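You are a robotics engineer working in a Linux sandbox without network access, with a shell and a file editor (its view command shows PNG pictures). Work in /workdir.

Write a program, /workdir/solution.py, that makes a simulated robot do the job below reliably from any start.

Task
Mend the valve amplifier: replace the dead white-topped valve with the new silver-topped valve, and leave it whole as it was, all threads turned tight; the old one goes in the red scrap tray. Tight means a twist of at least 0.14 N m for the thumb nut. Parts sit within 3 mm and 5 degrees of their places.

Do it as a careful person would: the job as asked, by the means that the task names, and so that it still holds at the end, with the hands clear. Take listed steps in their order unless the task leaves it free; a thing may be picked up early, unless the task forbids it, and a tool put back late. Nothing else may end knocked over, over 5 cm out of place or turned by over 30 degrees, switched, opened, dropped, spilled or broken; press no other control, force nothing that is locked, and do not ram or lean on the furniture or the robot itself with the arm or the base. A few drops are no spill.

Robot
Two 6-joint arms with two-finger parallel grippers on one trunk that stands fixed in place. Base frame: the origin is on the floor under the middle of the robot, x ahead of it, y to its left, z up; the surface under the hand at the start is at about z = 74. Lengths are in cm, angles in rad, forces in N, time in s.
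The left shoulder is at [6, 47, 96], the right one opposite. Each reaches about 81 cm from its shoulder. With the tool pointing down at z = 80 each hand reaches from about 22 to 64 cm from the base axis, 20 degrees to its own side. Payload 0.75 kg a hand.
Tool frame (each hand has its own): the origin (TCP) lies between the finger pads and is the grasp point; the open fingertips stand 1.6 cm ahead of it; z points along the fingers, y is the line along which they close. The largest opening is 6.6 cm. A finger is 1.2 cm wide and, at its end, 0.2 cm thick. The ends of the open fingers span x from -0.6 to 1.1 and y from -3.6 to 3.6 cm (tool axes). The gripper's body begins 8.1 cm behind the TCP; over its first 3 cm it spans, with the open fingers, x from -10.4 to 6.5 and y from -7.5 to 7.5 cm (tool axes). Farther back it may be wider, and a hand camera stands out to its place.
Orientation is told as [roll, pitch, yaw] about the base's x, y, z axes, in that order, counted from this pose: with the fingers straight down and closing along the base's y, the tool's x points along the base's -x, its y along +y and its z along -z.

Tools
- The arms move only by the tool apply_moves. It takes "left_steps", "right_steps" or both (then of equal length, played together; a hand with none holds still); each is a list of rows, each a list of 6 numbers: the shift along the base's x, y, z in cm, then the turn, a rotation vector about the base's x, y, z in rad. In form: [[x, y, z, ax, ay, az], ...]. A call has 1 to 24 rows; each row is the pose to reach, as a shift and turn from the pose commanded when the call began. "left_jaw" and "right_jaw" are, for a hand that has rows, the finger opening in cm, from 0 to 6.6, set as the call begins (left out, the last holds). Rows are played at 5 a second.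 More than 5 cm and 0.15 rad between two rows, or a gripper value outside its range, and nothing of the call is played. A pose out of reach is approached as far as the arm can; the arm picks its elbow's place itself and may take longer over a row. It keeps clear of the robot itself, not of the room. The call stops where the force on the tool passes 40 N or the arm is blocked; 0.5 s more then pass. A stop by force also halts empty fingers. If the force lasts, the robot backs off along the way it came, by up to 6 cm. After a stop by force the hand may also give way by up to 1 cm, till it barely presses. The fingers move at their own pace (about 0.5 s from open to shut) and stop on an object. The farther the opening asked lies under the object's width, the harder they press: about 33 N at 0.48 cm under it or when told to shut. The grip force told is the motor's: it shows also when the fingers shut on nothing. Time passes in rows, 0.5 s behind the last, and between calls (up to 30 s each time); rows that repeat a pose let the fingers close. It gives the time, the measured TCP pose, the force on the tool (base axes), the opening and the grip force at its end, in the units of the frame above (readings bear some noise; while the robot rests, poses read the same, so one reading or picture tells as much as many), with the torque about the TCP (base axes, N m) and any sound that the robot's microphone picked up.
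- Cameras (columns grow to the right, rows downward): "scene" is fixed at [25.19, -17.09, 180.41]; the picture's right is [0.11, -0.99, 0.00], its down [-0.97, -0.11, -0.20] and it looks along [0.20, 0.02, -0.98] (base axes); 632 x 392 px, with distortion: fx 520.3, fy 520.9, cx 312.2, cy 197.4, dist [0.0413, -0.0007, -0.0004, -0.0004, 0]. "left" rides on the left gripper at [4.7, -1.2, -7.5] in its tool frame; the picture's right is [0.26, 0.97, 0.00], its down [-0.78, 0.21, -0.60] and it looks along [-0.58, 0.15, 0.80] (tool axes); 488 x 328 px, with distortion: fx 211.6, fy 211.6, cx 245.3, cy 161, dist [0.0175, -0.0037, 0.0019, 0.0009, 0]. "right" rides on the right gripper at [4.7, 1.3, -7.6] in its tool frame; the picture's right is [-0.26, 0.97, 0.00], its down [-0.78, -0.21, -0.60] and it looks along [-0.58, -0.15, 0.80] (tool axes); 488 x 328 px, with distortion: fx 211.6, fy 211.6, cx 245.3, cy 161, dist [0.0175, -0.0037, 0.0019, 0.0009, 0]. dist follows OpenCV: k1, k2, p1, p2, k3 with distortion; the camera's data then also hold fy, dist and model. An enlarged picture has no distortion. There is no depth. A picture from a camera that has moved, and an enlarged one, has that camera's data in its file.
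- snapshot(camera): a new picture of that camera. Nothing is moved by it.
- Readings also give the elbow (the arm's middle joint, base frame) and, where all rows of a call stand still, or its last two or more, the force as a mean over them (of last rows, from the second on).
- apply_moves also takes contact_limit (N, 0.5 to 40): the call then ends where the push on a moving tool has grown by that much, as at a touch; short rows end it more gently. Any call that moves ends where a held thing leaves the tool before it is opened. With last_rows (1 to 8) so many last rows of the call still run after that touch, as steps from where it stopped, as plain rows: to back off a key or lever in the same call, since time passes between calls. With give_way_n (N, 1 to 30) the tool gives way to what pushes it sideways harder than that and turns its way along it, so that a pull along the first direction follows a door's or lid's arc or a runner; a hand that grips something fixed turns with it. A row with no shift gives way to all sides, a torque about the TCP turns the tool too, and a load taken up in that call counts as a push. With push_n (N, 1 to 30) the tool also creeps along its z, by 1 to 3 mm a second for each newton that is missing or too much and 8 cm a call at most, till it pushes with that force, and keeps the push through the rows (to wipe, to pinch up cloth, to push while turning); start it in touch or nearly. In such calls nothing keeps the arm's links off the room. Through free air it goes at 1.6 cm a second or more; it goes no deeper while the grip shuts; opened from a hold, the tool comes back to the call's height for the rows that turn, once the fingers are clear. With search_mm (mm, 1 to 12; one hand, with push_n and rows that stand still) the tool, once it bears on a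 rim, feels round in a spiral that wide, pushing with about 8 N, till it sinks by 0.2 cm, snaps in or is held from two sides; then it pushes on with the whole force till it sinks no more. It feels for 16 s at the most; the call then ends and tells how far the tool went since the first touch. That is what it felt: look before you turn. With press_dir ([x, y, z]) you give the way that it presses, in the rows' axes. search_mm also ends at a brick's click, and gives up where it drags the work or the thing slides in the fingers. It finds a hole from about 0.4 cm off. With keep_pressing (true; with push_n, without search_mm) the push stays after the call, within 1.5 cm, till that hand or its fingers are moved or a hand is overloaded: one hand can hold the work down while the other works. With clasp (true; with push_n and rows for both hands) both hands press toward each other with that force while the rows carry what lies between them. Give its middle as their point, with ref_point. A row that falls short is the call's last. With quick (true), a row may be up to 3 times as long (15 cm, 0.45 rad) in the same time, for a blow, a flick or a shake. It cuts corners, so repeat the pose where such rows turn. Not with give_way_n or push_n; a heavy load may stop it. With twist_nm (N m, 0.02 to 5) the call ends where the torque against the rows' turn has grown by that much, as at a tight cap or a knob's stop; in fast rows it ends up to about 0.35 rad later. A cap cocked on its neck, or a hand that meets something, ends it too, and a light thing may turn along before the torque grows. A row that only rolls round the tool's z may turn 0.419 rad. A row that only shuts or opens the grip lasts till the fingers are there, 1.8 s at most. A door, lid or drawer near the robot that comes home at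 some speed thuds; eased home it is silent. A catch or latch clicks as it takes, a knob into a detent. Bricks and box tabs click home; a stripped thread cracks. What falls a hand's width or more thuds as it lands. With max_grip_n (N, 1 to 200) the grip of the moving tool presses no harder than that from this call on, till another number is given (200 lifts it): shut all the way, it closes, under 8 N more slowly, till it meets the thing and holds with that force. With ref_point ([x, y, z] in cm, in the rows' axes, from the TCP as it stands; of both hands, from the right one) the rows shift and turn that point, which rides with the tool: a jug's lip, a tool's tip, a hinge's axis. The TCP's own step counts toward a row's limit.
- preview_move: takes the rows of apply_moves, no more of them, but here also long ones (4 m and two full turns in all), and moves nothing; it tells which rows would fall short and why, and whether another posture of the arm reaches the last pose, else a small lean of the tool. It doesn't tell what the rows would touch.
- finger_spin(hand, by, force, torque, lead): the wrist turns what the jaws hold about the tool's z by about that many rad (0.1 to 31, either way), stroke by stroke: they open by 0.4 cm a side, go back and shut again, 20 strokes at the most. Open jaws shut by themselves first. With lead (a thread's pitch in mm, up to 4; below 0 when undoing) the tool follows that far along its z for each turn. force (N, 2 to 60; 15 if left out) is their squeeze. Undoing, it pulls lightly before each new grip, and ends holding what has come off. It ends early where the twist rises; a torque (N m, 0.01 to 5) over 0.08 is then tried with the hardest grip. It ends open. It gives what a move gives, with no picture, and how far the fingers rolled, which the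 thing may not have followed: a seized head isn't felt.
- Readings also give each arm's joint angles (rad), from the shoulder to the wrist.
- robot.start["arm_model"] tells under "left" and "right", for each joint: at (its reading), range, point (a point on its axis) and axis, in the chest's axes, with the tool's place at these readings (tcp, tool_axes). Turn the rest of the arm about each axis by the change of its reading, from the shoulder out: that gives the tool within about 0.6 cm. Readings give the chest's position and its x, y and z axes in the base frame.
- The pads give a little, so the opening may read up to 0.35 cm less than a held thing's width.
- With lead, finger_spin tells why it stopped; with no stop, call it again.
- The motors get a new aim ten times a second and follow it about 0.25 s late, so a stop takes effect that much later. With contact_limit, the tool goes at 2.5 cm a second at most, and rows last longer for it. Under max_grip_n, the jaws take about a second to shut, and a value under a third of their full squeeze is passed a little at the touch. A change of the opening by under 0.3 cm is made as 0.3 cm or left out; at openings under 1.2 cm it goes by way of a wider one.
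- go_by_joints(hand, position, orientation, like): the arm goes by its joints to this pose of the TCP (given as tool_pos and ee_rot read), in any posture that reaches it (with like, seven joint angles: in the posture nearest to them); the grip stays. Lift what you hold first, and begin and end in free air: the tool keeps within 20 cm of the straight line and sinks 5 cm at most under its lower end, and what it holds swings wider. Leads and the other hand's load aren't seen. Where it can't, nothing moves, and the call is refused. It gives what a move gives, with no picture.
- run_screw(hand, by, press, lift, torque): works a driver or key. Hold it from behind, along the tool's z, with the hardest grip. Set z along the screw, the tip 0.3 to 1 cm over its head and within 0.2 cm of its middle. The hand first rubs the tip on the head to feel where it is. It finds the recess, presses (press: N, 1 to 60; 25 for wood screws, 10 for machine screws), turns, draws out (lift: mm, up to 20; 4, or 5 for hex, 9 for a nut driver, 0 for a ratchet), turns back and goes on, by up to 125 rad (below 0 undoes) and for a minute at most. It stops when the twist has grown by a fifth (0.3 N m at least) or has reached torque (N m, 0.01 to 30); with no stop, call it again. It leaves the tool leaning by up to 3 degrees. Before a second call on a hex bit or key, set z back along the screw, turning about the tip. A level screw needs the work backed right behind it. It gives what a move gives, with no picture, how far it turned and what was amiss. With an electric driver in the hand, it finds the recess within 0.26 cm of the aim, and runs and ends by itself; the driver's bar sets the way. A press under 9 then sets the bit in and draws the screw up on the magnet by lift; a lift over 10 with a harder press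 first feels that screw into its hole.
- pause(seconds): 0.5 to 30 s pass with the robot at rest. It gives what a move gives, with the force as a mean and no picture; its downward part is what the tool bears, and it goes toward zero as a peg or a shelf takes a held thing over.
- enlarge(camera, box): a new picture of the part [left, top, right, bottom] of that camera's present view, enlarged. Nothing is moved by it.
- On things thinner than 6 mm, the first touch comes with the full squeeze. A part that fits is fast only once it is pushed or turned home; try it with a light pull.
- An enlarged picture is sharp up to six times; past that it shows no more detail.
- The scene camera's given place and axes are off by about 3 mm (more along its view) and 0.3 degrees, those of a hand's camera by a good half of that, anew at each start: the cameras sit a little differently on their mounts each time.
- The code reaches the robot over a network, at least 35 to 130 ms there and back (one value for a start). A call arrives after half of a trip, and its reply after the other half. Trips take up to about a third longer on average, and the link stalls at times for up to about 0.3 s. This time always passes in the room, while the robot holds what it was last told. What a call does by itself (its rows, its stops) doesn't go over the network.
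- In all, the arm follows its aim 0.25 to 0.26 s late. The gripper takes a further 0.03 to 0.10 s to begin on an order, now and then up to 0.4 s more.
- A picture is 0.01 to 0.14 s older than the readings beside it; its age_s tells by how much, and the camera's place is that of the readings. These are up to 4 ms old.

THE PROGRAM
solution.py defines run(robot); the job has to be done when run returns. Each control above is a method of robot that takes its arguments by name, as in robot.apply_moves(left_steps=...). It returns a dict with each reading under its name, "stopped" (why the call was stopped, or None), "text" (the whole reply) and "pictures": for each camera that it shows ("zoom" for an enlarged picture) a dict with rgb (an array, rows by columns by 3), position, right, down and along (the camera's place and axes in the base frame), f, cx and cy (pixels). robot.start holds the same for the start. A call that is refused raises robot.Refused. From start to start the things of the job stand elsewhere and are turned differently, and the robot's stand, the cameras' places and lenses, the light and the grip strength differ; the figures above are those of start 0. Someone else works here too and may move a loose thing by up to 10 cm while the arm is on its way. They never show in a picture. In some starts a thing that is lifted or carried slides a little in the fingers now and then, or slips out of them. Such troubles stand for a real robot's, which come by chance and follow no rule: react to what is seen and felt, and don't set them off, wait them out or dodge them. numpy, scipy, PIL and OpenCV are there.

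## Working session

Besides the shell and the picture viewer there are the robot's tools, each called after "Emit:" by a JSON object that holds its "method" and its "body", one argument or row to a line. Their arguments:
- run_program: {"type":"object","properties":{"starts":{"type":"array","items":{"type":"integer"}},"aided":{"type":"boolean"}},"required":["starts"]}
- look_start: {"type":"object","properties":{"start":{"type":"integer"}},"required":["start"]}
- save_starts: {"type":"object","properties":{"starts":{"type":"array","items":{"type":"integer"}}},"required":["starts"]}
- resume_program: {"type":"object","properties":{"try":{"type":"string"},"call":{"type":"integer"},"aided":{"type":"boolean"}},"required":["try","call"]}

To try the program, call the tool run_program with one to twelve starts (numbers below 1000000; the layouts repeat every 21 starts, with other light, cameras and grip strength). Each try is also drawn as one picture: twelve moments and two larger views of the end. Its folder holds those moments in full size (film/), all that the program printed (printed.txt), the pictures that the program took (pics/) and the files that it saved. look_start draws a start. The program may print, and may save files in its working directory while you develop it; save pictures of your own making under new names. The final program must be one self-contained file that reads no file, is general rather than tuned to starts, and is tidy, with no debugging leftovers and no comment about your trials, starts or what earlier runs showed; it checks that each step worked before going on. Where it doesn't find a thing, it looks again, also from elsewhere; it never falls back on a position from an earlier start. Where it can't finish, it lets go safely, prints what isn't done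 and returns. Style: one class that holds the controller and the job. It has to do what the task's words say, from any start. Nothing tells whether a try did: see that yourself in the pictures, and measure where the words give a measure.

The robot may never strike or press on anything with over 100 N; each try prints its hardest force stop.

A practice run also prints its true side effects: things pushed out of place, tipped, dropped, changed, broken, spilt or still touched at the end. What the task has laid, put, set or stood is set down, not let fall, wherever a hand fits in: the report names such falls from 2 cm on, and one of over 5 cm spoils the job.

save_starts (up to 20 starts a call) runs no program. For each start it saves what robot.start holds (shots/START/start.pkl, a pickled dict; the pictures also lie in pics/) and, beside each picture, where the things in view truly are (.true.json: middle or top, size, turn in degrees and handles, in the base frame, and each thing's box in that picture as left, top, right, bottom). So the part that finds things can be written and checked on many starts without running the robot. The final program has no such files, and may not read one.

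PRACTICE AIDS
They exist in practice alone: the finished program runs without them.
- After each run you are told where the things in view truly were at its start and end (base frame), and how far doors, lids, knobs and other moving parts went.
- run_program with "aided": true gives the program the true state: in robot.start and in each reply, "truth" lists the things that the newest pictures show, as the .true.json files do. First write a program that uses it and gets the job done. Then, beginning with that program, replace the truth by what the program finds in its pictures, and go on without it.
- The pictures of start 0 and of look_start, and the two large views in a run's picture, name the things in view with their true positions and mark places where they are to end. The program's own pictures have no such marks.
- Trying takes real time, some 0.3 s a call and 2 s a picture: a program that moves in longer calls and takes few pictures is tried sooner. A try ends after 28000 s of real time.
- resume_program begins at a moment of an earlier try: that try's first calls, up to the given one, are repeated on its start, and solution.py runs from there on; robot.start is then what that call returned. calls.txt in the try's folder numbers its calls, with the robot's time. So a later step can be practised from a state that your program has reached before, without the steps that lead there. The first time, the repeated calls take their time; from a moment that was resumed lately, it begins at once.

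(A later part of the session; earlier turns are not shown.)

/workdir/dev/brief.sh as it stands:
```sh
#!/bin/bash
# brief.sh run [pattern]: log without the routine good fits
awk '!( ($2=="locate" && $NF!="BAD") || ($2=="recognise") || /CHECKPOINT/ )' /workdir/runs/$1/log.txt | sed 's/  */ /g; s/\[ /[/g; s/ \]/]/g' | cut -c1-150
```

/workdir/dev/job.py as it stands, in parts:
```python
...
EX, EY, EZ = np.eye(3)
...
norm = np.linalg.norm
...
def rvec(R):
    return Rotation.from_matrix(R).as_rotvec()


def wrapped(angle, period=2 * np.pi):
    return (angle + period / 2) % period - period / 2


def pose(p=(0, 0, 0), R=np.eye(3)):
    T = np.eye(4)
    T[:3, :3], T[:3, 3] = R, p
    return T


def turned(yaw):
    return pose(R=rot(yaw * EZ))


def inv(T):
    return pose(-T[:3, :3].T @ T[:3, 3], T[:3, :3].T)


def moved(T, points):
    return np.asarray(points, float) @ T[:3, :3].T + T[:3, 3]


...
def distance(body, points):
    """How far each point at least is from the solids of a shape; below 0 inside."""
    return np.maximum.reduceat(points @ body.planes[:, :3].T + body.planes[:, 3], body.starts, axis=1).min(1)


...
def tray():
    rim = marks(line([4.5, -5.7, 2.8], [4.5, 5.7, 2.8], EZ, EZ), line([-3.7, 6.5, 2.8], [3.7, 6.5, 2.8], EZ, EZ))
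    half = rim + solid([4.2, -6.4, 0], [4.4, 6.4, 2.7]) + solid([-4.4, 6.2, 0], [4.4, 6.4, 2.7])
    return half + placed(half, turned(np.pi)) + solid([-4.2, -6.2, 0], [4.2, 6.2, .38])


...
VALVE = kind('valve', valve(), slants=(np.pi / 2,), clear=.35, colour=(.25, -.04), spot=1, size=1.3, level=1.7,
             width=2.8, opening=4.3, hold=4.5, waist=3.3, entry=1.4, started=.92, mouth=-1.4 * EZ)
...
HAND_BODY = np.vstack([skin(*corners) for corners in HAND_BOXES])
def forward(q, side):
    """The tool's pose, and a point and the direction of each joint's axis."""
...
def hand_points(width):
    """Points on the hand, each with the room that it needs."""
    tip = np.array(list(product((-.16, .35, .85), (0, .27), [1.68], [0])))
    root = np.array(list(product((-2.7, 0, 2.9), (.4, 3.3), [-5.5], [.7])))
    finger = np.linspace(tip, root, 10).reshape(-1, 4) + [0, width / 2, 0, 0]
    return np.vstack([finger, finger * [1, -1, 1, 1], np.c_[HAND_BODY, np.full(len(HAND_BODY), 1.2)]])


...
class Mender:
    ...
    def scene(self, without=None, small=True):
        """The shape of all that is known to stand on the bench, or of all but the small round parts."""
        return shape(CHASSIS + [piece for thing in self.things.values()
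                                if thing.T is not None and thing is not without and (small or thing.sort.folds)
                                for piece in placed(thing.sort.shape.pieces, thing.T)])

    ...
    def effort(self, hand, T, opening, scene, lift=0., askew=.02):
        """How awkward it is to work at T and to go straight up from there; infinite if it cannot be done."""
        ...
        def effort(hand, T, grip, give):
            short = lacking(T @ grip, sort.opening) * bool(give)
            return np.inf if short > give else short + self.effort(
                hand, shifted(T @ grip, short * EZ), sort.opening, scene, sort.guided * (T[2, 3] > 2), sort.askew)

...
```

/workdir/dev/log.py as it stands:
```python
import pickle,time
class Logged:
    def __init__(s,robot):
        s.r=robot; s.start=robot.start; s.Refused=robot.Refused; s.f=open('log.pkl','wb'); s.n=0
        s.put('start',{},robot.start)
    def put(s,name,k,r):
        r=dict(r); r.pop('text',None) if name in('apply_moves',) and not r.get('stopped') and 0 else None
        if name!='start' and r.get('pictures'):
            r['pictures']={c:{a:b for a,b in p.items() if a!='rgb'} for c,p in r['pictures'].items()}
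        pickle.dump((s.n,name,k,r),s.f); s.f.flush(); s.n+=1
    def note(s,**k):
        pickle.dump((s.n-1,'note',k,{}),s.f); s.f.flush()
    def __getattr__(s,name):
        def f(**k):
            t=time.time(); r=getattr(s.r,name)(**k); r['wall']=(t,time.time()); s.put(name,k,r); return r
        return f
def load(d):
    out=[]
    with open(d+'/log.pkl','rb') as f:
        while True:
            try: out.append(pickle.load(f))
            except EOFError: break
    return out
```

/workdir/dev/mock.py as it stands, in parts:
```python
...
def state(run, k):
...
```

View /workdir/runs/043_start110/film.png

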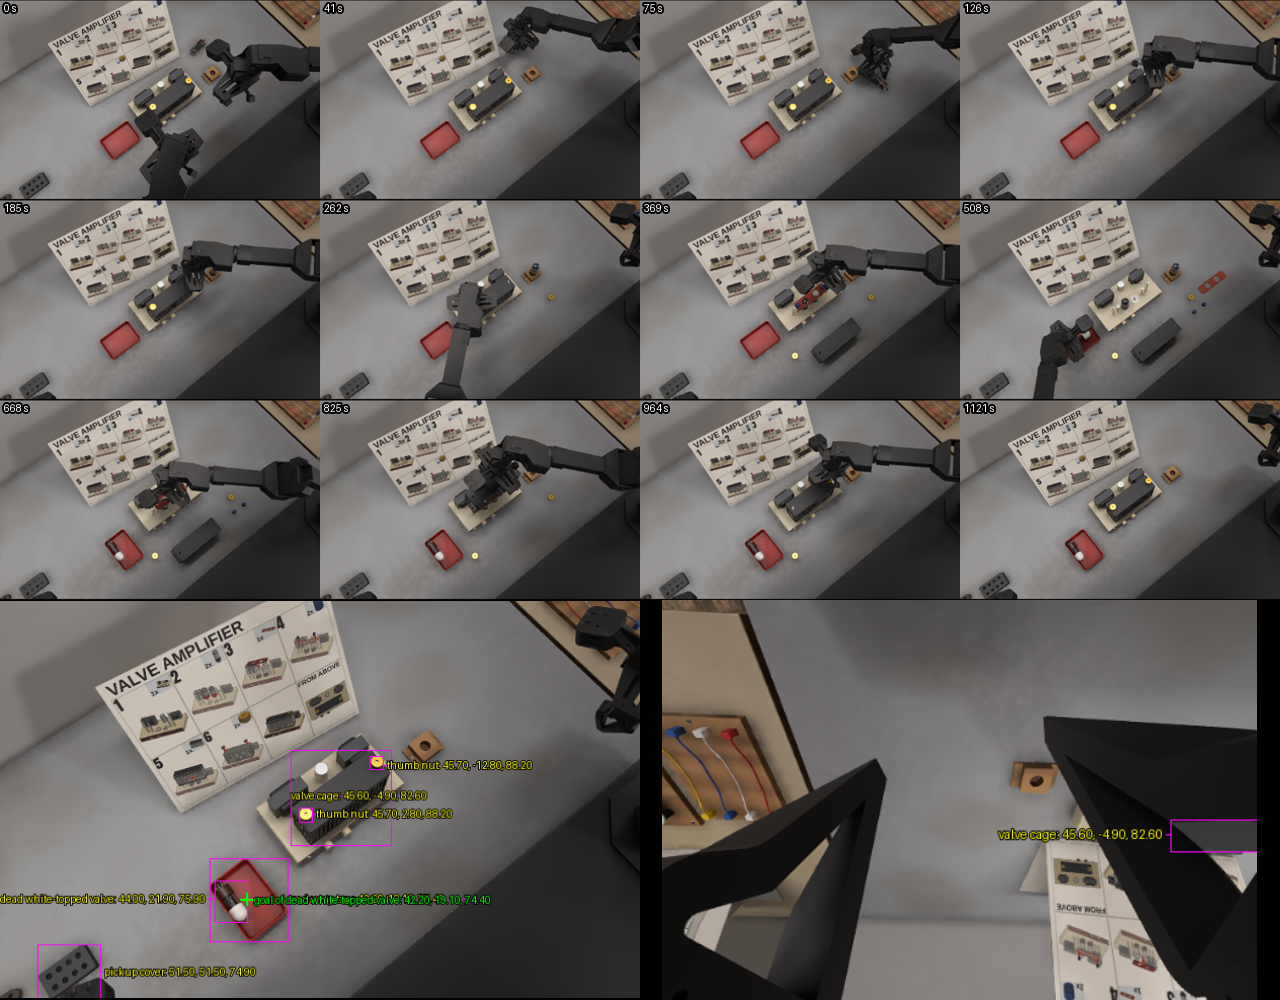

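```bash
cd /workdir; cat > /tmp/t5.py <<'EOF'
import sys, time; sys.path.insert(0, '/workdir/dev')
from mock import *
from log import load
def at(run, k, nv):
    m = state(run, k); L = load('/workdir/runs/' + run)
    n = next(e[2] for e in L if e[1] == 'note' and e[2].get('nv') == nv and 'things' in e[2])
    for name, (s, T, f) in n['things'].items(): m.things[name].T, m.things[name].fitted = T, f
    h = getattr(m, n['view'])
    if n['held']: h.held, h.grip = m.things[n['held']], n['grip']
    return m, h, n
if __name__ == '__main__':
  for run, nv in ('043_start107', 62), ('043_start110', 69):
    m, h, n = at(run, 9, nv); valve, tray = h.held, m.things['tray']
    print(tray.T[:3, 3], np.degrees(rvec(tray.T[:3, :3])), inv(h.grip))
    lying = [pose([0, 0, .4]) @ turned(yaw) @ pose(-1.85 * EX) @ VALVE.rests[0] for yaw in (np.pi / 2, -np.pi / 2)]
    grip = inv(h.grip); spin = turned(wrapped(np.arctan2(grip[0, 1], grip[1, 1]), np.pi)); scene = m.scene(without=valve); pts = hand_points(4.3)
    for T in lying:
        P = tray.T @ T @ spin @ grip; spots = moved(P, pts[:, :3]); d = distance(scene, spots) - pts[:, 3]; i = d.argmin()
        print(P[:3, 2], m.effort(h, P, 4.3, scene), d[i], pts[i], spots[i])
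EOF
python3 /tmp/t5.py; dev/brief.sh 043_start116 | sed -n '/==== 7/,/==== 8/p;/==== 11/,/c422/p' | cut -c1-200
```

```text
[ 0.4  23.44  0.  ] [0.   0.   0.06] [[ 0.21 -0.    0.98 -0.29]
 [ 0.01  1.   -0.   -0.01]
 [-0.98  0.01  0.21  1.07]
 [ 0.    0.    0.    1.  ]]
[ 0.    0.21 -0.98] inf -0.03622112867313876 [ 0.85 -2.15  1.68  0.  ] [ 2.56 21.17  0.34]
[-0.   -0.21 -0.98] inf -0.03622112867313876 [ 0.85 -2.15  1.68  0.  ] [-1.76 25.7   0.34]
[ 0.55 23.04  0.  ] [ 0.    0.   -0.36] [[ 0.22  0.    0.97 -0.87]
 [ 0.01  1.   -0.   -0.01]
 [-0.97  0.01  0.22  0.93]
 [ 0.    0.    0.    1.  ]]
[ 0.    0.22 -0.97] 0.5097945230157674 0.5266262398946786 [ 0.23 -3.43 -0.71  0.23] [ 3.97 20.7   3.39]
[-0.   -0.22 -0.97] 0.3996119737620888 0.526626239894679 [ 0.23 -3.43 -0.71  0.23] [-2.88 25.39  3.39]
[428s c267] ==== 7 lift the retainer off
[428s c267] plan retainer 1.55 1.2s right [0.69 0.65 1.27 -0.03 1.22 -0.87] -> [-12. -33. 0.] [-0.02 0.33 2.39 -0.03 0.42 -1.57]
 v62 spot retainer 0.81 n168 [-0. 0.01 11.02] by [-0. 0.01 -0.] [0. 0. -0.] 
 trim [0.17 -0.11 0.6] -> [0.11 0.16 0.83] [0. -0.1 0.1] 3 calls
 settled [-0.13 -0.04 -0.25] [-4.7 -3.8 1.]
[444s c279] grasp retainer 3.51 [-5.3 -4.2 0.3]
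 v63 locate r 0.68 n6 far 0.8 [-0.22 0. -0.05] [-0.1 0.4 0.4] BAD
 v63 inspect retainer 0.67 n152 [0.28 -0.01 -0.04] [0. -0.6 0.2] 
[457s c289] release retainer off [-0. -0. 0.93] force [4.7 0.3 -5.2]
 v64 locate r 0.71 n8 far 0.9 [-0.23 -0. -0.06] [-0.1 0.4 0.4] BAD
 v65 spot retainer 0.66 n174 [-11.92 -32.84 0.11] by [0. 0.09 0.11] [0.4 0. -0.3] 
[459s c293] ==== 8 find the dead valve
[582s c396] ==== 11 put the retainer back
[582s c396] plan retainer 1.89 0.1s right [-0.01 0.32 2.39 -0.04 0.44 -1.57] -> [0. 0. 11.02] [0.69 0.65 1.26 -0.04 1.23 -0.87]
 v87 locate r 0.71 n7 far 0.8 [-0.21 0. -0.06] [-0.1 0.3 0.4] BAD
 v88 spot retainer 0.01 n176 [-11.74 -32.55 0.] by [0.18 0.29 0.] [0. 0. -2.] BAD
[588s c399] RECOVER <run_path>.Trouble: the retainer is not where it was
 v90 tint 0.62 of 81
[591s c403] plan retainer 4.26 0.4s right [0.5 0.26 2.62 -0.62 0.48 -0.49] -> [0. 0. 11.02] [0.81 0.92 0.79 -0.24 1.65 -0.74]
 v91 locate r 0.00 n0 far 0.0 [0. 0. 0.] [0. 0. 0.] BAD
 v92 spot retainer 0.25 n170 [-21.01 -30.85 0.08] by [0.02 0.12 0.08] [-0.1 -0. 0.] BAD
[596s c406] RECOVER <run_path>.Trouble: the retainer is not where it was
 v93 locate r 0.00 n0 far 0.0 [0. 0. 0.] [0. 0. 0.] BAD
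 v97 tint 0.86 of 119
 v98 tint 0.85 of 118
[603s c415] plan retainer 3.21 0.1s right [-0.46 0.26 2.63 0.59 0.47 0.54] -> [0. 0. 11.02] [0.59 0.54 1.49 0.27 0.97 2.03]
 v99 locate r 0.00 n0 far 0.0 [0. 0. 0.] [0. 0. 0.] BAD
 v100 spot retainer 0.59 n205 [-20.68 -35.65 0.12] by [0.15 -0.05 0.12] [0. 0. -0.1] 
 STOPPED: None ['time: 612.3', "right hand out of reach, approached as far as the arm can: row 1 (row 1: the arm would meet the robot's body; short by
 STOPPED: None ['time: 613.1', "right hand out of reach, approached as far as the arm can: row 1 (row 1: the arm would meet the robot's body; short by
 STOPPED: None ['time: 613.9', "right hand out of reach, approached as far as the arm can: row 1 (row 1: the arm would meet the robot's body; short by
 STOPPED: None ['time: 614.7', "right hand out of reach, approached as far as the arm can: row 1 (row 1: the arm would meet the robot's body; short by
[615s c422] RECOVER <run_path>.Trouble: the right arm was stopped (out of reach)
```

```bash
cd /workdir; dev/brief.sh 043_start106 | sed -n '/==== 14/,/==== 15/p'; dev/brief.sh 043_start109 | sed -n '/==== 16/,/END/p' | grep -v inspect;  dev/brief.sh 043_start111 | sed -n '/==== 16/,/c849/p'; dev/brief.sh 043_start114 | sed -n '/==== 16/,/c887/p'
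```

```text
[665s c468] ==== 14 put the cage back
[665s c468] plan cage 0.12 0.0s right [1.04 0.51 1.69 0.05 0.89 -0.45] -> [0. 0. 3.8] [0.74 0.75 1.12 0.05 1.23 -0.74]
 v105 spot cage 0.82 n122 [-17.1 1.85 -0.] by [0.03 0.03 -0.] [0. 0. -0.1] 
 trim [-0.04 -0.05 0.55] -> [0.11 0.12 0.51] [0.5 -0.2 0.2] 5 calls
 settled [0.03 -0.08 -0.05] [-2.2 -4.8 1.6]
[680s c481] grasp cage 5.55 [-2.2 -3.8 0.1]
 v106 locate r 0.00 n0 far 0.0 [0. 0. 0.] [0. 0. 0.] BAD
 v107 inspect cage 0.90 n256 [0.06 -0.01 -0.01] [0.1 0.3 0.3] 
 v109 inspect cage 0.88 n253 [0.06 -0.01 -0.01] [0.1 0.3 0.3] 
 trim [0.23 -0.32 0.21] -> [-0.01 -0.04 0.11] [-0.3 0.3 -0.] 7 calls
 settled [-0.04 -0.12 -0.34] [-0.1 -2. 4.9]
 v110 inspect cage 0.85 n123 [0.06 -0.01 0.] [0. 2.8 0.2] 
[702s c503] height cage seen 0.95 joints [-0.04 -0.12 1.01] force [-0.1 -2. 4.9]
 v111 inspect cage 0.83 n117 [0.07 0. -0.03] [0.1 7.1 0.] 
[707s c507] height cage seen 0.87 joints [-0.02 -0.11 0.81] force [-1.9 -3.2 19.1]
[709s c508] RECOVER <run_path>.Trouble: the cage does not go home
[710s c509] plan cage 0.08 0.0s right -> [0. 0. 3.8] [0.71 0.68 1.24 0.15 1.09 -0.81]
 v112 locate r 0.00 n0 far 0.0 [0. 0. 0.] [0. 0. 0.] BAD
 v113 inspect cage 0.89 n224 [0. 0. 0.] [0. 0. 0.] 
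 v114 locate r 0.69 n5 far 0.1 [-0.01 0.05 0.03] [0.1 -0. 0.] BAD
 v115 inspect cage 0.84 n224 [-0.01 -0. 0.] [0.1 -0. -0.] 
 trim [-0.14 -0.12 0.05] -> [0.02 0. 0.3] [0.1 0.1 0.] 7 calls
 settled [0.03 -0.04 -0.65] [-2.7 -1.7 1.1]
 v116 locate r 0.71 n11 far 0.5 [0.15 -0.06 0.01] [-0.3 -0.2 0.9] BAD
 v116 inspect cage 0.83 n112 [-0.02 -0. 0.] [0.1 -0. -0.] 
[730s c530] height cage seen 0.71 joints [0.03 -0.04 0.7] force [-2.7 -1.7 1.1]
 v117 inspect cage 0.81 n112 [-0.01 -0.01 -0.01] [-0. 0.4 -0.1] 
[734s c534] height cage seen 0.03 joints [0.1 -0.06 0.07] force [5.4 2.9 13.8]
[737s c535] release cage off [0.08 0.05 0.09] force [-1.6 -1.8 -0.3]
 v119 spot cage 0.74 n106 [-0. -0.06 3.8] by [-0. -0.06 -0.] [0. -0. -0.1] 
[739s c539] ==== 15 tighten the right nut
[876s c629] ==== 16 tighten the left nut
[876s c629] plan left nut 5.43 0.9s left [0.94 0.65 1.67 -0.02 0.79 -0.68] -> [0. 7.8 13.5] [0.85 0.94 0.62 -0.02 1.49 -2.33]
 v130 spot left nut 0.67 n71 [-12.14 16.16 0.] by [-0.02 -0.01 0.] [0. -0. 0.] 
 trim [0.09 -0.12 0.6] -> [0.13 -0.12 0.32] [-0.2 -0.3 -0.2] 2 calls
 settled [0.04 0.01 0.05] [-1.7 3.5 3.8]
[890s c640] grasp left nut 2.1 [0. -0.1 -2.3]
 trim [-0.08 0.15 -0.17] -> [0.09 0.01 -0.04] [-3.2 -2.6 0.1] 7 calls
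 settled [0.26 0.05 -0.05] [-10.8 11.5 -1.2]
[919s c663] height left nut seen 1.22 joints [0.26 0.05 1.1] force [-10.8 11.5 -1.2]
 trim [0.06 -0.19 0.35] -> [0.05 -0. 0.45] [-3.7 -3. 0.1] 4 calls
 settled [0.19 -0.24 0.01] [-12.4 13.4 4.8]
[931s c677] height left nut seen 1.23 joints [0.19 -0.24 1.16] force [-12.4 13.4 4.8]
 trim [0.12 0.02 0.12] -> [0.07 -0.01 0.63] [-3.2 -2.9 -0.1] 2 calls
 settled [-0.12 -0.04 -0.79] [5.5 -7.6 6.6]
[942s c690] height left nut seen 0.60 joints [-0.12 -0.04 0.36] force [5.5 -7.6 6.6]
[948s c691] stroke -2.88 2.1 0.04 [-2.9 3.5 0.1]
[963s c702] RECOVER <run_path>.Trouble: the left hand does not get to its place
 v143 spot left nut 0.60 n67 [-0. 7.78 14.01] by [-0. -0.02 0.1] [0. 0. 0.] 
 trim [0.02 -0.19 0.58] -> [0.07 -0.08 0.58] [-2.7 -2.4 -0.3] 2 calls
 settled [0.08 0.1 0.15] [-2.7 1.6 2.5]
[978s c714] stroke -2.88 2.11 0.03 [14.7 -16.7 3.4]
 trim [0.17 -0.09 0.62] -> [0.09 -0.02 0.2] [-2.6 -2.3 0.1] 6 calls
[993s c722] stroke -2.87 2.08 -0.03 [-7.4 8.1 0.1]
 trim [0.16 -0.03 0.24] -> [0.16 -0.03 0.24] [-2.6 -2.4 -0.5] 0 calls
[1002s c724] stroke -2.88 2.09 0.02 [14.7 -16.3 3.4]
[1021s c735] RECOVER <run_path>.Trouble: the left hand does not get to its place
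 v145 spot left nut 0.64 n65 [-0.01 7.78 13.79] by [-0.01 -0.02 0.1] [0. 0. -0.] 
 trim [0.05 -0.21 0.51] -> [0.07 -0.09 0.6] [-2.7 -2.5 -0.1] 1 calls
 settled [0.17 0.14 -0.02] [4.1 -4.1 3.6]
[1035s c747] stroke -2.87 2.06 0.04 [13.9 -16.3 4.1]
 trim [0.42 0.08 0.09] -> [-0.1 0.1 -0.05] [-2.1 -1.4 -0.2] 1 calls
[1045s c750] stroke -2.87 2.06 0.02 [7. -8.5 2.1]
 trim [-0.06 0.11 -0.17] -> [-0.06 0.11 -0.17] [-2. -1.5 -0.4] 0 calls
[1055s c758] tighten True [0.01 0.06 0.06 0.18 0.23 0.26] 2.11 32.1
[1062s c762] END
[1073s c813] ==== 16 tighten the left nut
[1073s c813] plan left nut 6.18 0.4s left [0.91 0.67 1.63 0. 0.88 -0.65] -> [0. 7.8 13.5] [0.83 0.94 0.62 0. 1.52 -2.29]
 v151 spot left nut 0.68 n70 [-12.2 16.3 0.03] by [-0.02 0.01 0.03] [-0. -0. 0.] 
 trim [-0.06 0.1 0.51] -> [0.18 -0.2 0.44] [-0.6 -0.2 0.1] 4 calls
 settled [-0.06 0.11 0.08] [-2.9 4.1 3.3]
[1089s c826] grasp left nut 2.07 [1.9 -2.7 0.1]
 v153 inspect left nut 0.54 n104 [0.06 0.01 0.01] [-0. 1. -0.] 
 v155 inspect left nut 0.58 n103 [0.05 0.01 0.03] [-0. 0.5 -0.] 
 trim [0.13 -0.27 0.64] -> [0.05 -0.07 0.45] [-4.3 -5. -0.6] 2 calls
 settled [0.03 0.06 -0.66] [-6.9 7.9 0.8]
 v156 inspect left nut 0.67 n46 [0.09 0.01 0.05] [0.1 -0.1 0.] 
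[1114s c845] height left nut seen 0.57 joints [0.03 0.06 0.49] force [-6.9 7.9 0.8]
[1119s c846] stroke -2.88 2.07 -0.03 [-12.2 13.3 -0.9]
 trim [0.03 -0.05 -0.23] -> [0.03 -0.05 -0.23] [-3.4 -4.5 -0.8] 0 calls
[1129s c848] stroke -2.87 2.11 0.04 [0.7 -1.6 4.2]
 STOPPED: stopped in row 18 (left hand): the force on the tool passed its limit at 40 N (the readings are from after the stop); the commanded pose is 
[1134s c849] RECOVER <run_path>.Trouble: the left arm was stopped (stopped in row 18 (left hand): the force on the tool passed its limit at 40 N (the 
[1092s c818] ==== 16 tighten the left nut
[1092s c818] plan left nut 3.90 0.3s right [0.65 0.44 2.11 -0.02 0.63 0.65] -> [0. 7.8 13.5] [0.85 0.94 0.62 -0.02 1.47 0.07]
 v158 spot left nut 0.49 n70 [-12.34 -16.11 0.05] by [0.01 0.02 0.05] [0. 0.1 0.] 
 trim [0.08 0.07 0.61] -> [0.17 0.14 0.46] [0.4 -0. -0.4] 3 calls
 settled [-0.03 -0. 0.11] [0.7 0.4 3.4]
[1104s c829] grasp left nut 2.1 [-0.1 1.3 1.]
 v160 inspect left nut 0.64 n106 [-0.04 -0. -0.09] [-0. 0.2 -0.] 
 v162 inspect left nut 0.70 n110 [-0.03 -0. -0.09] [0. -0.6 0.] 
 trim [-0.02 0.26 0.29] -> [0.02 0.09 0.45] [4.9 -4.5 0.1] 8 calls
 settled [0.02 0.22 0.09] [-10. -10.5 6.2]
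 v163 inspect left nut 0.74 n47 [-0.03 -0.01 -0.05] [0. -0.5 -0.] 
[1137s c854] height left nut seen 1.15 joints [0.02 0.22 1.24] force [-10. -10.5 6.2]
 v165 inspect left nut 0.69 n108 [-0.02 -0. -0.1] [0.1 -0.7 0.] 
 trim [0.31 0.28 0.6] -> [0.03 0.02 0.51] [4.8 -4.6 0.3] 4 calls
 settled [0.06 -0.01 -0.14] [4.7 6.1 12.5]
 v166 inspect left nut 0.65 n47 [-0.03 -0.01 -0.07] [0. -0.2 -0.] 
[1153s c869] height left nut seen 1.04 joints [0.06 -0.01 1.01] force [4.7 6.1 12.5]
 v168 inspect left nut 0.67 n106 [-0.02 -0.01 -0.1] [0.1 -1.3 0.] 
 trim [0.12 0.11 0.26] -> [0.07 0.05 0.6] [4.8 -4.3 0.2] 6 calls
 settled [-0.03 -0.01 -0.18] [-13.6 -15.8 6.3]
 v169 inspect left nut 0.66 n47 [-0.04 -0.01 -0.06] [0. -0.4 -0.] 
[1170s c886] height left nut seen 0.97 joints [-0.03 -0.01 0.97] force [-13.6 -15.8 6.3]
 STOPPED: stopped in row 2 (right hand): the force on the tool passed its limit at 40 N (the readings are from after the stop); the commanded pose is 
[1172s c887] RECOVER <run_path>.Trouble: the right arm was stopped (stopped in row 2 (right hand): the force on the tool passed its limit at 40 N (the
```

```bash
cd /workdir; cat dev/calls.py | head -30; python3 dev/calls.py 043_start111 842 850 left; python3 dev/calls.py 043_start114 878 889 right; python3 dev/calls.py 043_start109 686 703 left
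```

```text
import pickle,sys,numpy as np
np.set_printoptions(precision=3,suppress=True,linewidth=200)
run,a,b,h=sys.argv[1],int(sys.argv[2]),int(sys.argv[3]),sys.argv[4]
f=open(f'/workdir/runs/{run}/log.pkl','rb')
while True:
    try: n,name,k,r=pickle.load(f)
    except Exception: break
    if a<=n<=b and name in('apply_moves','go_by_joints'): print(n,name[0],len(k.get(h+'_steps',[])),k.get(h+'_jaw'),np.delete(r[h+'_joint angles'],2),r[h+'_tool_pos'],r[h+'_contact_force'],r[h+'_grip_width'],r[h+'_gripper_force'],r[h+'_torque'][2],r.get('heard') or '')
842 a 1 None [ 0.836  0.922  0.625 -0.019  1.522  2.876] [45.83, 3.57, 90.17] [-14.2, 14.1, -2.8] 2.07 32.8 0.0 
843 a 1 None [ 0.836  0.927  0.625 -0.019  1.522  2.876] [45.77, 3.53, 89.93] [-11.5, 12.7, -1.6] 2.07 33.4 -0.02 
844 a 1 None [ 0.836  0.929  0.625 -0.019  1.52   2.876] [45.78, 3.49, 89.84] [-6.9, 7.9, 0.8] 2.07 33.1 -0.03 
846 a 18 0 [ 0.838  0.935  0.613 -0.019  1.527 -2.876] [45.72, 3.4, 89.73] [-12.2, 13.3, -0.9] 2.07 33.1 -0.03 
847 a 18 3.3 [ 0.838  0.937  0.62  -0.019  1.522  2.875] [45.71, 3.45, 89.48] [-4.7, 4.2, -0.4] 3.27 0.0 0.0 
848 a 18 0 [ 0.836  0.941  0.614 -0.017  1.522 -2.873] [45.8, 3.42, 89.41] [0.7, -1.6, 4.2] 2.11 33.1 0.04 
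849 a 18 3.3 [ 0.798  0.941  0.625 -0.033  1.576  2.791] [46.82, 6.15, 88.99] [-3.7, 3.7, 0.4] 3.33 0.8 -0.05 
850 g 0 None [ 0.798  0.941  0.625 -0.033  1.576  2.791] [46.82, 6.15, 89.0] [-2.0, 2.4, 0.8] 3.33 0.4 -0.05 
878 a 2 None [ 0.852  0.906  0.585 -0.037  1.532 -2.871] [45.75, -2.69, 92.43] [1.9, 1.1, -6.3] 2.1 32.6 0.03 
879 a 4 None [ 0.852  0.918  0.606 -0.037  1.506 -2.871] [45.8, -2.6, 91.06] [-9.0, -10.6, -0.8] 2.1 32.9 -0.01 
880 a 1 None [ 0.852  0.92   0.606 -0.038  1.503 -2.871] [45.85, -2.59, 90.98] [-6.5, -6.9, 0.5] 2.1 32.8 -0.01 
881 a 1 None [ 0.852  0.923  0.611 -0.038  1.499 -2.871] [45.83, -2.58, 90.57] [-0.1, -0.1, 1.4] 2.1 33.3 -0.02 
882 a 1 None [ 0.852  0.927  0.609 -0.038  1.503 -2.871] [45.77, -2.63, 90.38] [-13.2, -15.1, -1.2] 2.1 33.2 0.02 
883 a 1 None [ 0.853  0.929  0.609 -0.038  1.503 -2.871] [45.75, -2.65, 90.35] [-10.8, -12.2, 1.1] 2.1 33.1 0.06 
884 a 1 None [ 0.853  0.927  0.611 -0.038  1.503 -2.871] [45.75, -2.65, 90.34] [1.3, 1.9, 7.9] 2.1 32.8 0.02 
885 a 1 None [ 0.853  0.941  0.586 -0.038  1.522 -2.871] [45.73, -2.65, 90.31] [-13.6, -15.8, 6.3] 2.1 33.0 0.03 
887 a 2 None [ 0.852  0.946  0.59  -0.035  1.518 -2.869] [45.72, -2.66, 89.86] [-3.3, -4.8, -1.0] 2.1 33.1 0.01 
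888 g 0 None [ 0.852  0.946  0.588 -0.033  1.52  -2.869] [45.7, -2.67, 89.86] [-7.7, -9.3, -3.5] 2.1 33.2 0.0 
889 a 3 None [ 0.852  0.874  0.625 -0.033  1.506 -2.869] [45.64, -2.69, 93.04] [16.5, 19.8, 2.2] 2.1 33.0 0.02 
686 a 1 None [ 0.85   0.925  0.625 -0.012  1.485  2.873] [45.54, 2.36, 90.05] [-11.9, 12.0, -1.2] 2.1 33.1 -0.01 
687 a 1 None [ 0.85   0.925  0.625 -0.012  1.487  2.873] [45.54, 2.36, 90.02] [-4.2, 4.9, -0.1] 2.1 33.0 -0.06 
688 a 1 None [ 0.85   0.929  0.63  -0.012  1.48   2.873] [45.5, 2.32, 89.66] [-8.9, 10.3, -0.3] 2.12 33.1 0.03 
689 a 1 None [ 0.85   0.935  0.62  -0.01   1.487  2.873] [45.53, 2.3, 89.65] [5.5, -7.6, 6.6] 2.1 32.9 0.02 
691 a 18 0 [ 0.85   0.937  0.623 -0.007  1.484 -2.875] [45.51, 2.28, 89.46] [-2.9, 3.5, 0.1] 2.1 33.0 0.04 
692 a 18 3.3 [ 0.803  0.937  0.639 -0.026  1.527  2.768] [46.98, 5.3, 88.83] [2.4, 7.2, 13.2] 3.36 1.9 -0.99 
693 a 4 None [ 0.829  0.911  0.609 -0.021  1.501  2.878] [46.68, 3.28, 91.44] [4.8, -3.2, -3.7] 3.3 0.2 0.02 
694 a 4 None [ 0.84   0.916  0.62  -0.016  1.494  2.882] [46.07, 2.82, 90.75] [-1.8, 4.1, 9.3] 3.28 0.1 0.02 
695 a 2 None [ 0.84   0.916  0.62  -0.017  1.496  2.883] [46.04, 2.83, 90.76] [-5.7, 7.9, 1.7] 3.28 0.0 -0.02 
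696 a 3 None [ 0.84   0.913  0.628 -0.017  1.484  2.876] [46.08, 2.77, 90.73] [6.0, -4.4, 18.0] 3.3 0.1 -0.04 
697 a 2 None [ 0.841  0.925  0.602 -0.016  1.503  2.878] [46.1, 2.73, 90.78] [9.8, -9.3, 13.4] 3.29 0.1 -0.05 
698 a 4 None [ 0.841  0.922  0.609 -0.016  1.494  2.878] [46.12, 2.69, 90.75] [-6.5, 10.6, 16.0] 3.29 0.1 -0.06 
699 a 2 None [ 0.841  0.915  0.621 -0.016  1.487  2.882] [46.07, 2.7, 90.79] [-0.5, 2.5, 5.7] 3.28 0.1 0.0 
700 a 4 None [ 0.84   0.92   0.613 -0.016  1.496  2.882] [46.07, 2.74, 90.75] [-1.5, 4.7, 17.7] 3.29 0.1 -0.04 
701 a 1 None [0.834 0.929 0.597 0.002 1.508 2.882] [46.08, 2.75, 90.68] [-8.0, 12.3, 12.9] 3.28 0.1 -0.05 
702 a 1 None [0.827 0.93  0.597 0.021 1.508 2.88 ] [46.1, 2.76, 90.64] [9.3, -4.9, 18.5] 3.26 0.0 -0.04 
703 a 2 4.46 [0.829 0.932 0.611 0.023 1.501 2.88 ] [45.95, 2.83, 90.04] [0.5, -0.6, -4.2] 4.46 0.0 0.01 
```

```bash
cd /workdir; cat > /tmp/t6.py <<'EOF'
import sys, glob; sys.path.insert(0, '/workdir/dev')
from mock import *
from log import load
np.set_printoptions(precision=3, suppress=True, linewidth=220)
for d in sorted(glob.glob('/workdir/runs/043*')):
    L = load(d); seq = []; last = None
    def flush():
        if seq: print(d[-3:], seq[0][0], f'j3 {seq[0][1]:.2f}', ' '.join(s[2] for s in seq))
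    z0 = None
    for n, name, k, r in L:
        if name == 'note' and 'play' in k:
            side = 1 if k['play'] == 'right' else -1
            z = lambda q: forward(q, side)[0][2, 3]
            if k['by'][0] == 'stroke' or k['by'][1] == 'stroke':
                if last is None or n - last > 14: flush(); seq = []; z0 = z(k['q0'])
                elif abs(z(k['q0']) - zl) > .03: seq.append((0, 0, f'({z(k["q0"]) - z0:+.2f})'))
                zl = z(k['q']); last = n
                seq.append((k['play'][0] + ' c%d' % n, k['q0'][2], ('S' if k['jaw'] == 0 else 'o') + f'{zl - z0:+.2f}'))
    flush()
EOF
python3 /tmp/t6.py | cut -c1-200
```

```text
105 r c109 j3 1.45 S+0.09 o+0.15 S+0.24 o+0.27 S+0.27 o+0.24 S+0.27 o+0.36 S+0.42 o+0.42 (+0.18) S+0.21 o+0.21 S+0.27 o+0.27 S+0.27
105 r c158 j3 0.76 S+0.12 o-0.10 (+0.26) S+0.28 o+0.59 S+0.70 o+0.64 S+0.75 o+0.38 S+0.45 o+0.35 S+0.41 o+0.37 (+0.50) S+0.67 o+0.99 (+0.80) S+0.86
105 r c645 j3 1.43 S+0.00 o-0.42 (+0.09) S+0.06 o+0.09 S+0.09 o+0.09 S+0.09 o+0.06 S-0.03 o+0.09 S+0.09 o+0.09
105 r c717 j3 0.74 S-0.08 o-0.66 (+0.09) S-0.19 o-0.03 S-0.04 o-0.18 S-0.23 o-0.03 S-0.09 o-0.18 S-0.18 o+0.04
105 r c757 j3 0.78 o+0.02
106 r c80 j3 1.38 S+0.15 o+0.10 S+0.14 o+0.19 S+0.20 o+0.14 S+0.24 o+0.44 (+0.03) S+0.03 o+0.09 S+0.19 o+0.10 S+0.10 o+0.23 S+0.23
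106 r c124 j3 0.64 S-0.07 o+0.30 (-0.21) S-0.12 o-0.27 S-0.29 o+0.13 S-0.06 o-0.30 (-0.06) S+0.14 o+0.06 (+0.26) S+0.20 o+0.23 S+0.37 o+0.71 (+0.02) S+0.04
106 r c574 j3 1.36 S-0.04 o-0.50 (+0.04) S-0.07 o-0.07 S-0.06 o-0.06 S-0.00 o+0.02 S-0.00 o-0.07 (+0.01) S-0.05 o+0.06
106 r c648 j3 0.64 S-0.37 o-0.31 S-0.55 o-0.38 (-0.43) S-0.58 o-0.07 (-0.77) S-0.82 o-0.10 (-0.80) S-0.86 o-0.69 (-0.89) S-1.01 o-0.58
107 r c68 j3 1.16 S+0.06 o+0.11 S+0.16 o+0.10 S+0.21 o+0.21 S+0.21 o+0.37 S+0.37 o+0.37 S+0.43 o+0.37 S+0.53 o+0.47 S+0.42
107 l c111 j3 0.62 S+0.09 o+0.15 S+0.16 o+0.09 S+0.10 o+0.12 S+0.22 o+0.24 S+0.27 o+0.06 S+0.21 o+0.18 S+0.30 o+0.18 S+0.39
107 r c655 j3 1.15 S-0.10 o-0.67 (+0.19) S+0.13 o+0.19 (-0.35) S-0.46 o-0.40 (-0.35) S-0.46 o-0.40 S-0.40 o-0.40 S-0.50 o-0.40
107 l c727 j3 0.61 S+0.01 o-0.74 (-0.00) S-0.03 o+0.37 (-0.09) S-0.01 o+0.11 (-0.21) S-0.17 o-0.17 S-0.11 o-0.18 S+0.03 o-0.11
107 l c777 j3 0.61 o-0.06
107 l c802 j3 0.62 o+0.00
108 r c111 j3 1.14 S+0.06 o+0.06 (-0.06) S+0.04 o+0.05 S+0.10 o+0.05 S+0.16 o+0.10 S+0.10 o+0.04 S+0.16 o+0.16 S+0.16 o+0.07 S+0.16
108 l c159 j3 0.63 S+0.19 o+0.00 S+0.12 o-0.08 S+0.21 o+0.34 S+0.34 o+0.06 S+0.09 o+0.30 S+0.34 o-0.16 (+0.14) S+0.20 o-0.14 (+0.04) S+0.46
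108 r c597 j3 1.09 S-0.12 o-0.46 S-0.46 o-0.46 (-0.21) S-0.31 o-0.12 S-0.23 o-0.17 S-0.23 o-0.23 S-0.23 o-0.17
108 l c668 j3 0.62 S-0.23 o-0.36 (-0.32) S-0.34 o-0.14 S-0.02 o-0.29 S-0.25 o-0.31 S-0.15 o-0.35 S-0.32 o-0.53
109 r c99 j3 1.13 S+0.06 o-0.06 (+0.56) S+0.52 o+0.58 S+0.60 o+0.51 S+0.68 o+0.71 S+0.77 o+0.77 S+0.85 o+0.68 S+0.77 o+0.77 S+0.82
109 l c147 j3 0.62 S+0.14 o+0.54 (-0.08) S-0.07 o-0.10 (-0.20) S-0.12 o+0.10 S+0.02 o+0.34 (-0.12) S-0.11 o-0.27 S-0.02 o+0.32 S+0.37 o-0.19 S+0.35
109 r c590 j3 1.08 S-0.10 o-0.67 (+0.00) S-0.02 o+0.00 S-0.02 o+0.00 (-0.46) S-0.54 o-0.60 S-0.60 o-0.60 S-0.65 o-0.62
109 l c691 j3 0.62 S-0.21 o-0.76
109 l c714 j3 0.62 S-0.09 o+0.49 (+0.06) S+0.10 o+0.07 S-0.22 o-0.95
109 l c747 j3 0.60 S-0.06 o+0.14 (-0.02) S+0.07 o-0.17
110 r c105 j3 1.11 S+0.01 o+0.09 S+0.15 o-0.00 (+0.31) S+0.37 o+0.43 S+0.57 o+0.54 S+0.57 o+0.48 S+0.62 o+0.53 S+0.59 o+0.59 S+0.59
110 l c153 j3 0.62 S-0.03 o+0.06 S+0.19 o-0.12 S-0.17 o+0.15 S+0.18 o-0.21 S-0.09 o+0.12 S+0.24 o-0.03 S+0.09 o-0.07 S+0.47
110 r c659 j3 1.10 S-0.04 o-0.77 (-0.04) S-0.25 o-0.09 S-0.20 o-0.09 (-0.15) S-0.20 o-0.19 S-0.27 o-0.19 S-0.36 o-0.16
110 l c767 j3 0.62 S-0.16 o-0.45 (-0.23) S-0.15 o-0.29 S-0.22 o-0.17 S-0.09 o-0.01 S-0.03 o-0.14 S-0.06 o-0.44
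111 r c83 j3 1.16 S-0.02 o+0.03 S+0.03 o+0.11 S+0.14 o+0.11 S+0.14 o+0.05 S+0.14 o+0.11 S+0.19 o+0.19 S+0.25 o+0.20 S+0.19
111 l c128 j3 0.62 S+0.10 o+0.04 S+0.16 o+0.37 (-0.24) S-0.24 o-0.30 S-0.15 o-0.08 (-0.22) S-0.03 o-0.10 S-0.09 o-0.52 (+0.05) S+0.02 o-0.16 S+0.16
111 r c774 j3 1.14 S-0.12 o-0.61 (+0.09) S+0.19 o+0.10 S+0.11 o-0.05 S-0.00 o-0.27 S-0.06 o-0.27 S-0.23 o-0.26
111 l c846 j3 0.62 S+0.01 o-0.32 S-0.37 o-0.73
111 l c867 j3 0.62 S+0.09 o-0.15 S-0.12 o+0.03 S+0.09 o+0.12 (-0.33) S-0.33 o-0.27
111 l c905 j3 0.63 o+0.09
112 r c72 j3 1.34 S+0.06 o+0.06 S+0.15 o+0.06 S+0.16 o+0.11 S+0.11 o+0.35 (-0.19) S-0.19 o-0.05 S+0.06 o+0.15 S+0.26 o+0.20 S+0.20
112 r c117 j3 0.61 S+0.13 o+0.34 S+0.32 o+0.21 S+0.23 o-0.00 (+0.40) S+0.53 o+1.13 (+0.12) S+0.24 o+0.52 (+0.64) S+0.77 o+0.64 S+0.71 o+0.70 (+0.54) S+0.84
112 r c578 j3 1.33 S-0.05 o-0.51 (+0.09) S-0.07 o+0.19 (-0.25) S-0.29 o-0.21 S-0.21 o-0.21 S-0.19 o-0.17 S-0.20 o-0.17
112 r c650 j3 0.63 S-0.01 o-0.23 S-0.47 o-0.45 (+0.16) S+0.10 o+1.06 (+0.16) S+0.05 o-0.31 S+0.03 o+0.80 (-0.01) S-0.01 o-0.15
113 r c121 j3 1.33 S+0.06 o+0.00 S+0.10 o+0.10 S+0.15 o+0.14 S+0.15 o+0.15 S+0.30 o+0.33 (-0.22) S-0.22 o-0.22 S-0.12 o-0.12 S-0.05
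113 r c170 j3 0.62 S+0.09 o+0.14 (-0.39) S-0.45 o-0.15 S-0.27 o-0.12 (-0.29) S-0.31 o+0.05 S+0.11 o+0.03 S+0.13 o-0.08 S+0.01 o+0.01 S+0.10
113 r c710 j3 1.31 S-0.10 o-0.67 (+0.03) S+0.03 o+0.09 S-0.01 o+0.09 S-0.01 o+0.09 (-0.37) S-0.40 o-0.32 S-0.37 o-0.32
113 r c806 j3 0.61 S-0.07 o-0.72 (-0.05) S-0.17 o+0.17 S+0.01 o+0.01 S+0.07 o+0.01 S+0.06 o+0.26 (-0.30) S-0.42 o-0.51
113 r c855 j3 0.62 o+0.13
114 r c90 j3 1.28 S+0.00 o-0.00 S+0.05 o+0.11 S+0.11 o+0.06 S+0.10 o+0.09 S+0.19 o+0.19 S+0.29 o+0.29 S+0.26 o+0.31 S+0.31
114 r c137 j3 0.62 S+0.20 o-0.00 (-0.62) S-0.59 o-0.56 S-0.53 o-0.46 (-0.60) S-0.60 o-0.45 S-0.51 o-0.50 S-0.68 o-0.69 (-0.10) S-0.09 o+0.11 (-0.30) S-0.19
114 r c778 j3 1.26 S-0.16 o-0.54 (-0.05) S-0.06 o+0.00 S-0.00 o+0.03 S+0.02 o+0.09 S+0.08 o+0.09 (+0.13) S+0.09 o+0.18
114 r c910 j3 0.62 S-0.29 o-0.62 (-0.26) S-0.34 o-0.17 S-0.17 o-0.29 S-0.35 o-0.29 S-0.29 o-0.17 S-0.17 o-0.17
115 r c98 j3 1.14 S+0.05 o+0.05 S+0.16 o+0.13 S+0.16 o+0.01 S+0.16 o+0.22 S+0.22 o+0.13 S+0.22 o+0.22 S+0.22 o+0.13 S+0.16
115 l c146 j3 0.63 S-0.13 o+0.57 (-0.17) S-0.11 o-0.31 (+0.08) S+0.08 o+0.18 S+0.32 o+0.39 S+0.35 o-0.13 (+0.26) S+0.25 o+0.29 S+0.56 o+0.79 (+0.12) S+0.66
115 r c611 j3 1.10 S-0.04 o-0.30 S-0.41 o-0.47 (-0.06) S-0.18 o+0.00 S-0.07 o-0.01 S-0.12 o-0.06 S-0.18 o-0.07
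115 l c681 j3 0.62 S-0.18 o-0.45 (-0.73) S-0.73 o-0.35 (-0.96) S-0.96 o-1.10 S-1.02 o-1.17 S-1.08 o-0.70 S-0.73 o-0.77
116 r c116 j3 1.48 S+0.06 o+0.05 S+0.15 o+0.15 S+0.15 o+0.15 S+0.30 o+0.30 S+0.30 o+0.24 S+0.29 o+0.34 S+0.35 o+0.35 S+0.34
116 r c157 j3 0.79 S+0.00 o+0.02 (+0.59) S+0.53 o+0.66 S+0.70 o+0.94 (+0.35) S+0.35 o+0.41 S+0.58 o+0.73 S+0.76 o+0.64 S+0.82 o+0.92 (+0.74) S+0.75
```

View /workdir/runs/043_start116/film.png

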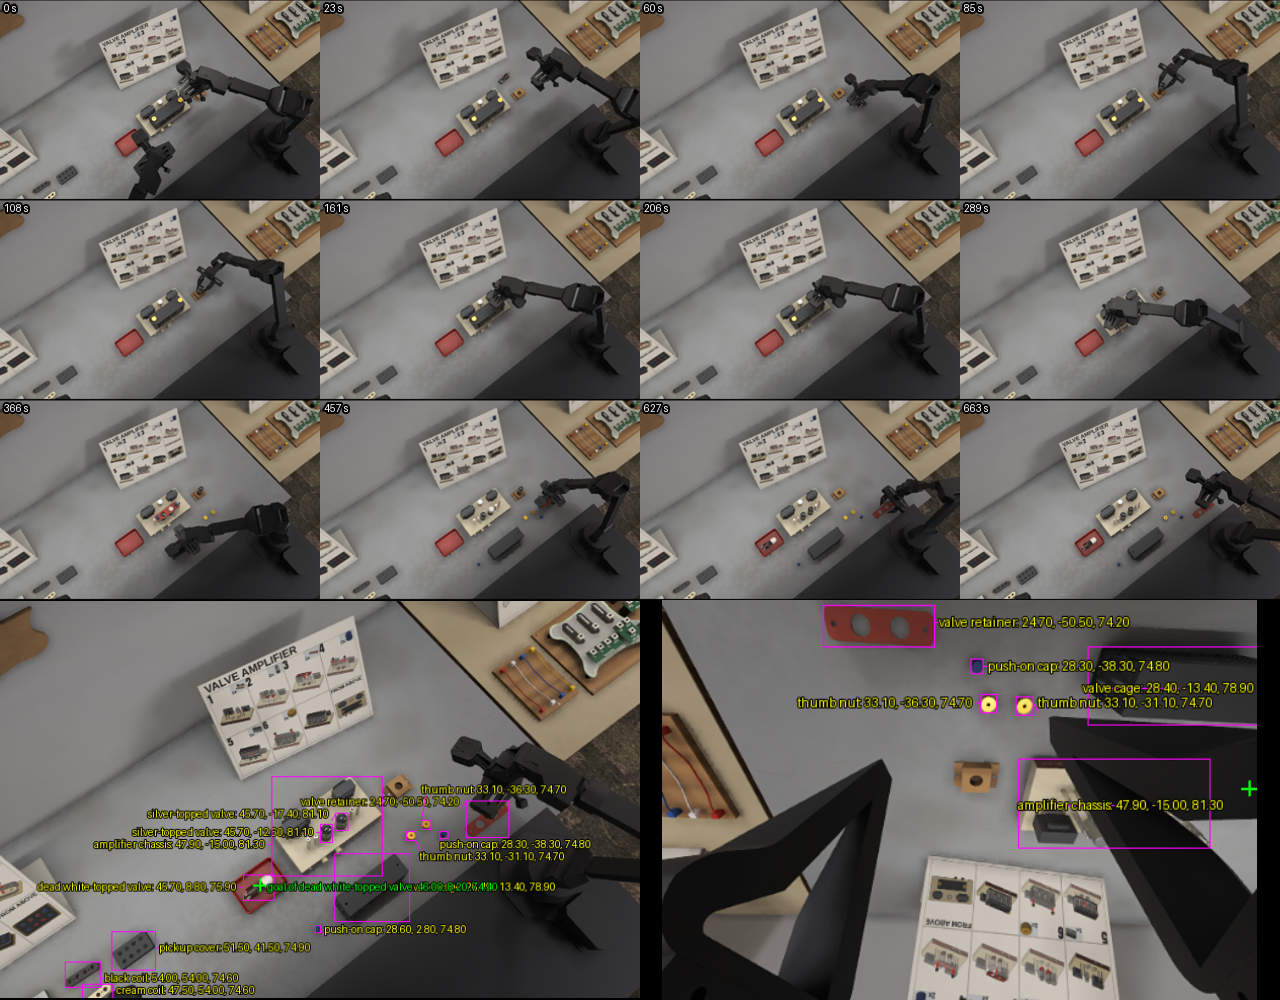

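```bash
cd /workdir; cat > /tmp/t7.py <<'EOF'
import sys, glob; sys.path.insert(0, '/workdir/dev')
from mock import *
from log import load
rows = []
for d in sorted(glob.glob('/workdir/runs/0[34]*')):
    if d[-12:].split('_')[0][-3:] < '030': continue
    try: L = load(d)
    except Exception as e: continue
    for n, name, k, r in L:
        if name in ('apply_moves',):
            for h, side in ('right', 1), ('left', -1):
                if h + '_steps' in k:
                    q = np.delete(r[h + '_joint angles'], 2); T = forward(q, side)[0]; P = moved(T, HAND_BODY)
                    rad = norm(P[:, :2], axis=1); i = rad.argmin()
                    rows.append((round(rad[i], 1), round(P[i, 2] + 96, 1), round(P[:, 0].min() + 6, 1), round(q[2], 2), 'BODY' if "robot's body" in r['text'] else 'itself' if 'out of reach' in r['text'] else '', d.split('/')[-1], n))
rows.sort()
seen = {}
for r in rows:
    key = (r[4], r[5]); seen[key] = seen.get(key, 0) + 1
    if seen[key] <= 2 and (r[0] < 15.5 or r[4]): print(*r)
EOF
python3 /tmp/t7.py | head -60
```

```text
10.5 87.9 13.5 2.77  030_start43 41
10.5 87.9 13.5 2.77 BODY 030_start43 40
10.6 87.8 13.8 2.77 BODY 030_start43 48
10.6 87.9 13.7 2.77  030_start43 45
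11.3 88.6 16.9 2.63  043_start116 445
11.4 85.7 17.0 2.63  043_start116 443
11.4 85.8 16.9 2.63 BODY 043_start116 449
11.4 85.8 16.9 2.63 BODY 043_start116 450
13.5 82.0 19.5 2.64  030_start62 50
13.5 85.1 19.5 2.65  030_start62 49
13.9 87.3 19.0 2.59  034_start71 364
14.1 84.7 19.4 2.58  034_start71 356
14.2 85.8 20.2 2.64  030_start54 42
14.4 81.7 20.4 2.62  030_start54 46
14.6 112.2 19.1 2.07  031_start44 19
14.6 112.3 19.2 2.07  043_start107 20
14.8 112.0 19.4 2.08  034_start78 25
14.9 111.6 19.4 2.09  034_start64 287
14.9 112.1 19.3 2.07  034_start65 20
14.9 112.4 19.2 2.06  035_start101 20
15.0 111.4 19.5 2.09  034_start64 587
15.0 111.9 19.5 2.07  043_start113 25
15.0 112.0 19.5 2.07  035_start98 679
15.0 112.2 19.5 2.06  034_start65 176
15.0 112.3 19.5 2.06  031_start44 136
15.0 113.8 19.4 2.09  035_start101 336
15.0 113.9 19.4 2.08  035_start91 306
15.0 113.9 19.6 2.08  043_start113 873
15.1 111.7 19.6 2.08  043_start106 311
15.1 111.7 19.7 2.08  035_start104 138
15.1 111.8 19.6 2.08  035_start98 102
15.1 112.1 19.5 2.06  043_start107 142
15.1 112.3 19.6 2.06  035_start84 14
15.1 112.7 19.6 2.04  043_start105 322
15.1 113.9 19.5 2.08  035_start91 670
15.1 113.9 19.6 2.08  043_start112 302
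15.1 114.0 19.6 2.08  043_start112 699
15.1 114.0 19.7 2.08  035_start104 339
15.2 111.6 19.6 2.08  034_start78 703
15.2 111.8 19.7 2.08  043_start106 701
15.2 112.2 19.6 2.06  034_start74 278
15.2 112.3 19.6 2.06  030_start42 14
15.2 112.3 19.6 2.06  043_start105 14
15.2 112.3 19.8 2.06  035_start84 300
15.2 112.5 19.6 2.05  034_start74 27
15.2 112.6 19.6 2.05  030_start42 279
15.2 113.7 19.6 2.09  034_start70 607
15.2 114.1 19.5 2.08  043_start111 814
15.3 111.7 19.9 2.08  031_start43 531
15.3 111.8 19.7 2.07  035_start96 132
15.3 112.1 19.6 2.06  035_start96 18
15.3 112.2 19.8 2.06  043_start114 947
15.3 113.6 19.7 2.09  034_start69 101
15.3 113.7 19.6 2.09  043_start111 114
15.3 113.8 19.6 2.08  043_start114 315
15.3 113.8 19.7 2.08  034_start70 283
15.3 113.9 19.9 2.07  043_start108 143
15.3 114.0 19.8 2.07  034_start82 270
15.3 114.1 19.7 2.07  035_start87 20
15.3 114.3 19.6 2.06  034_start82 690
```

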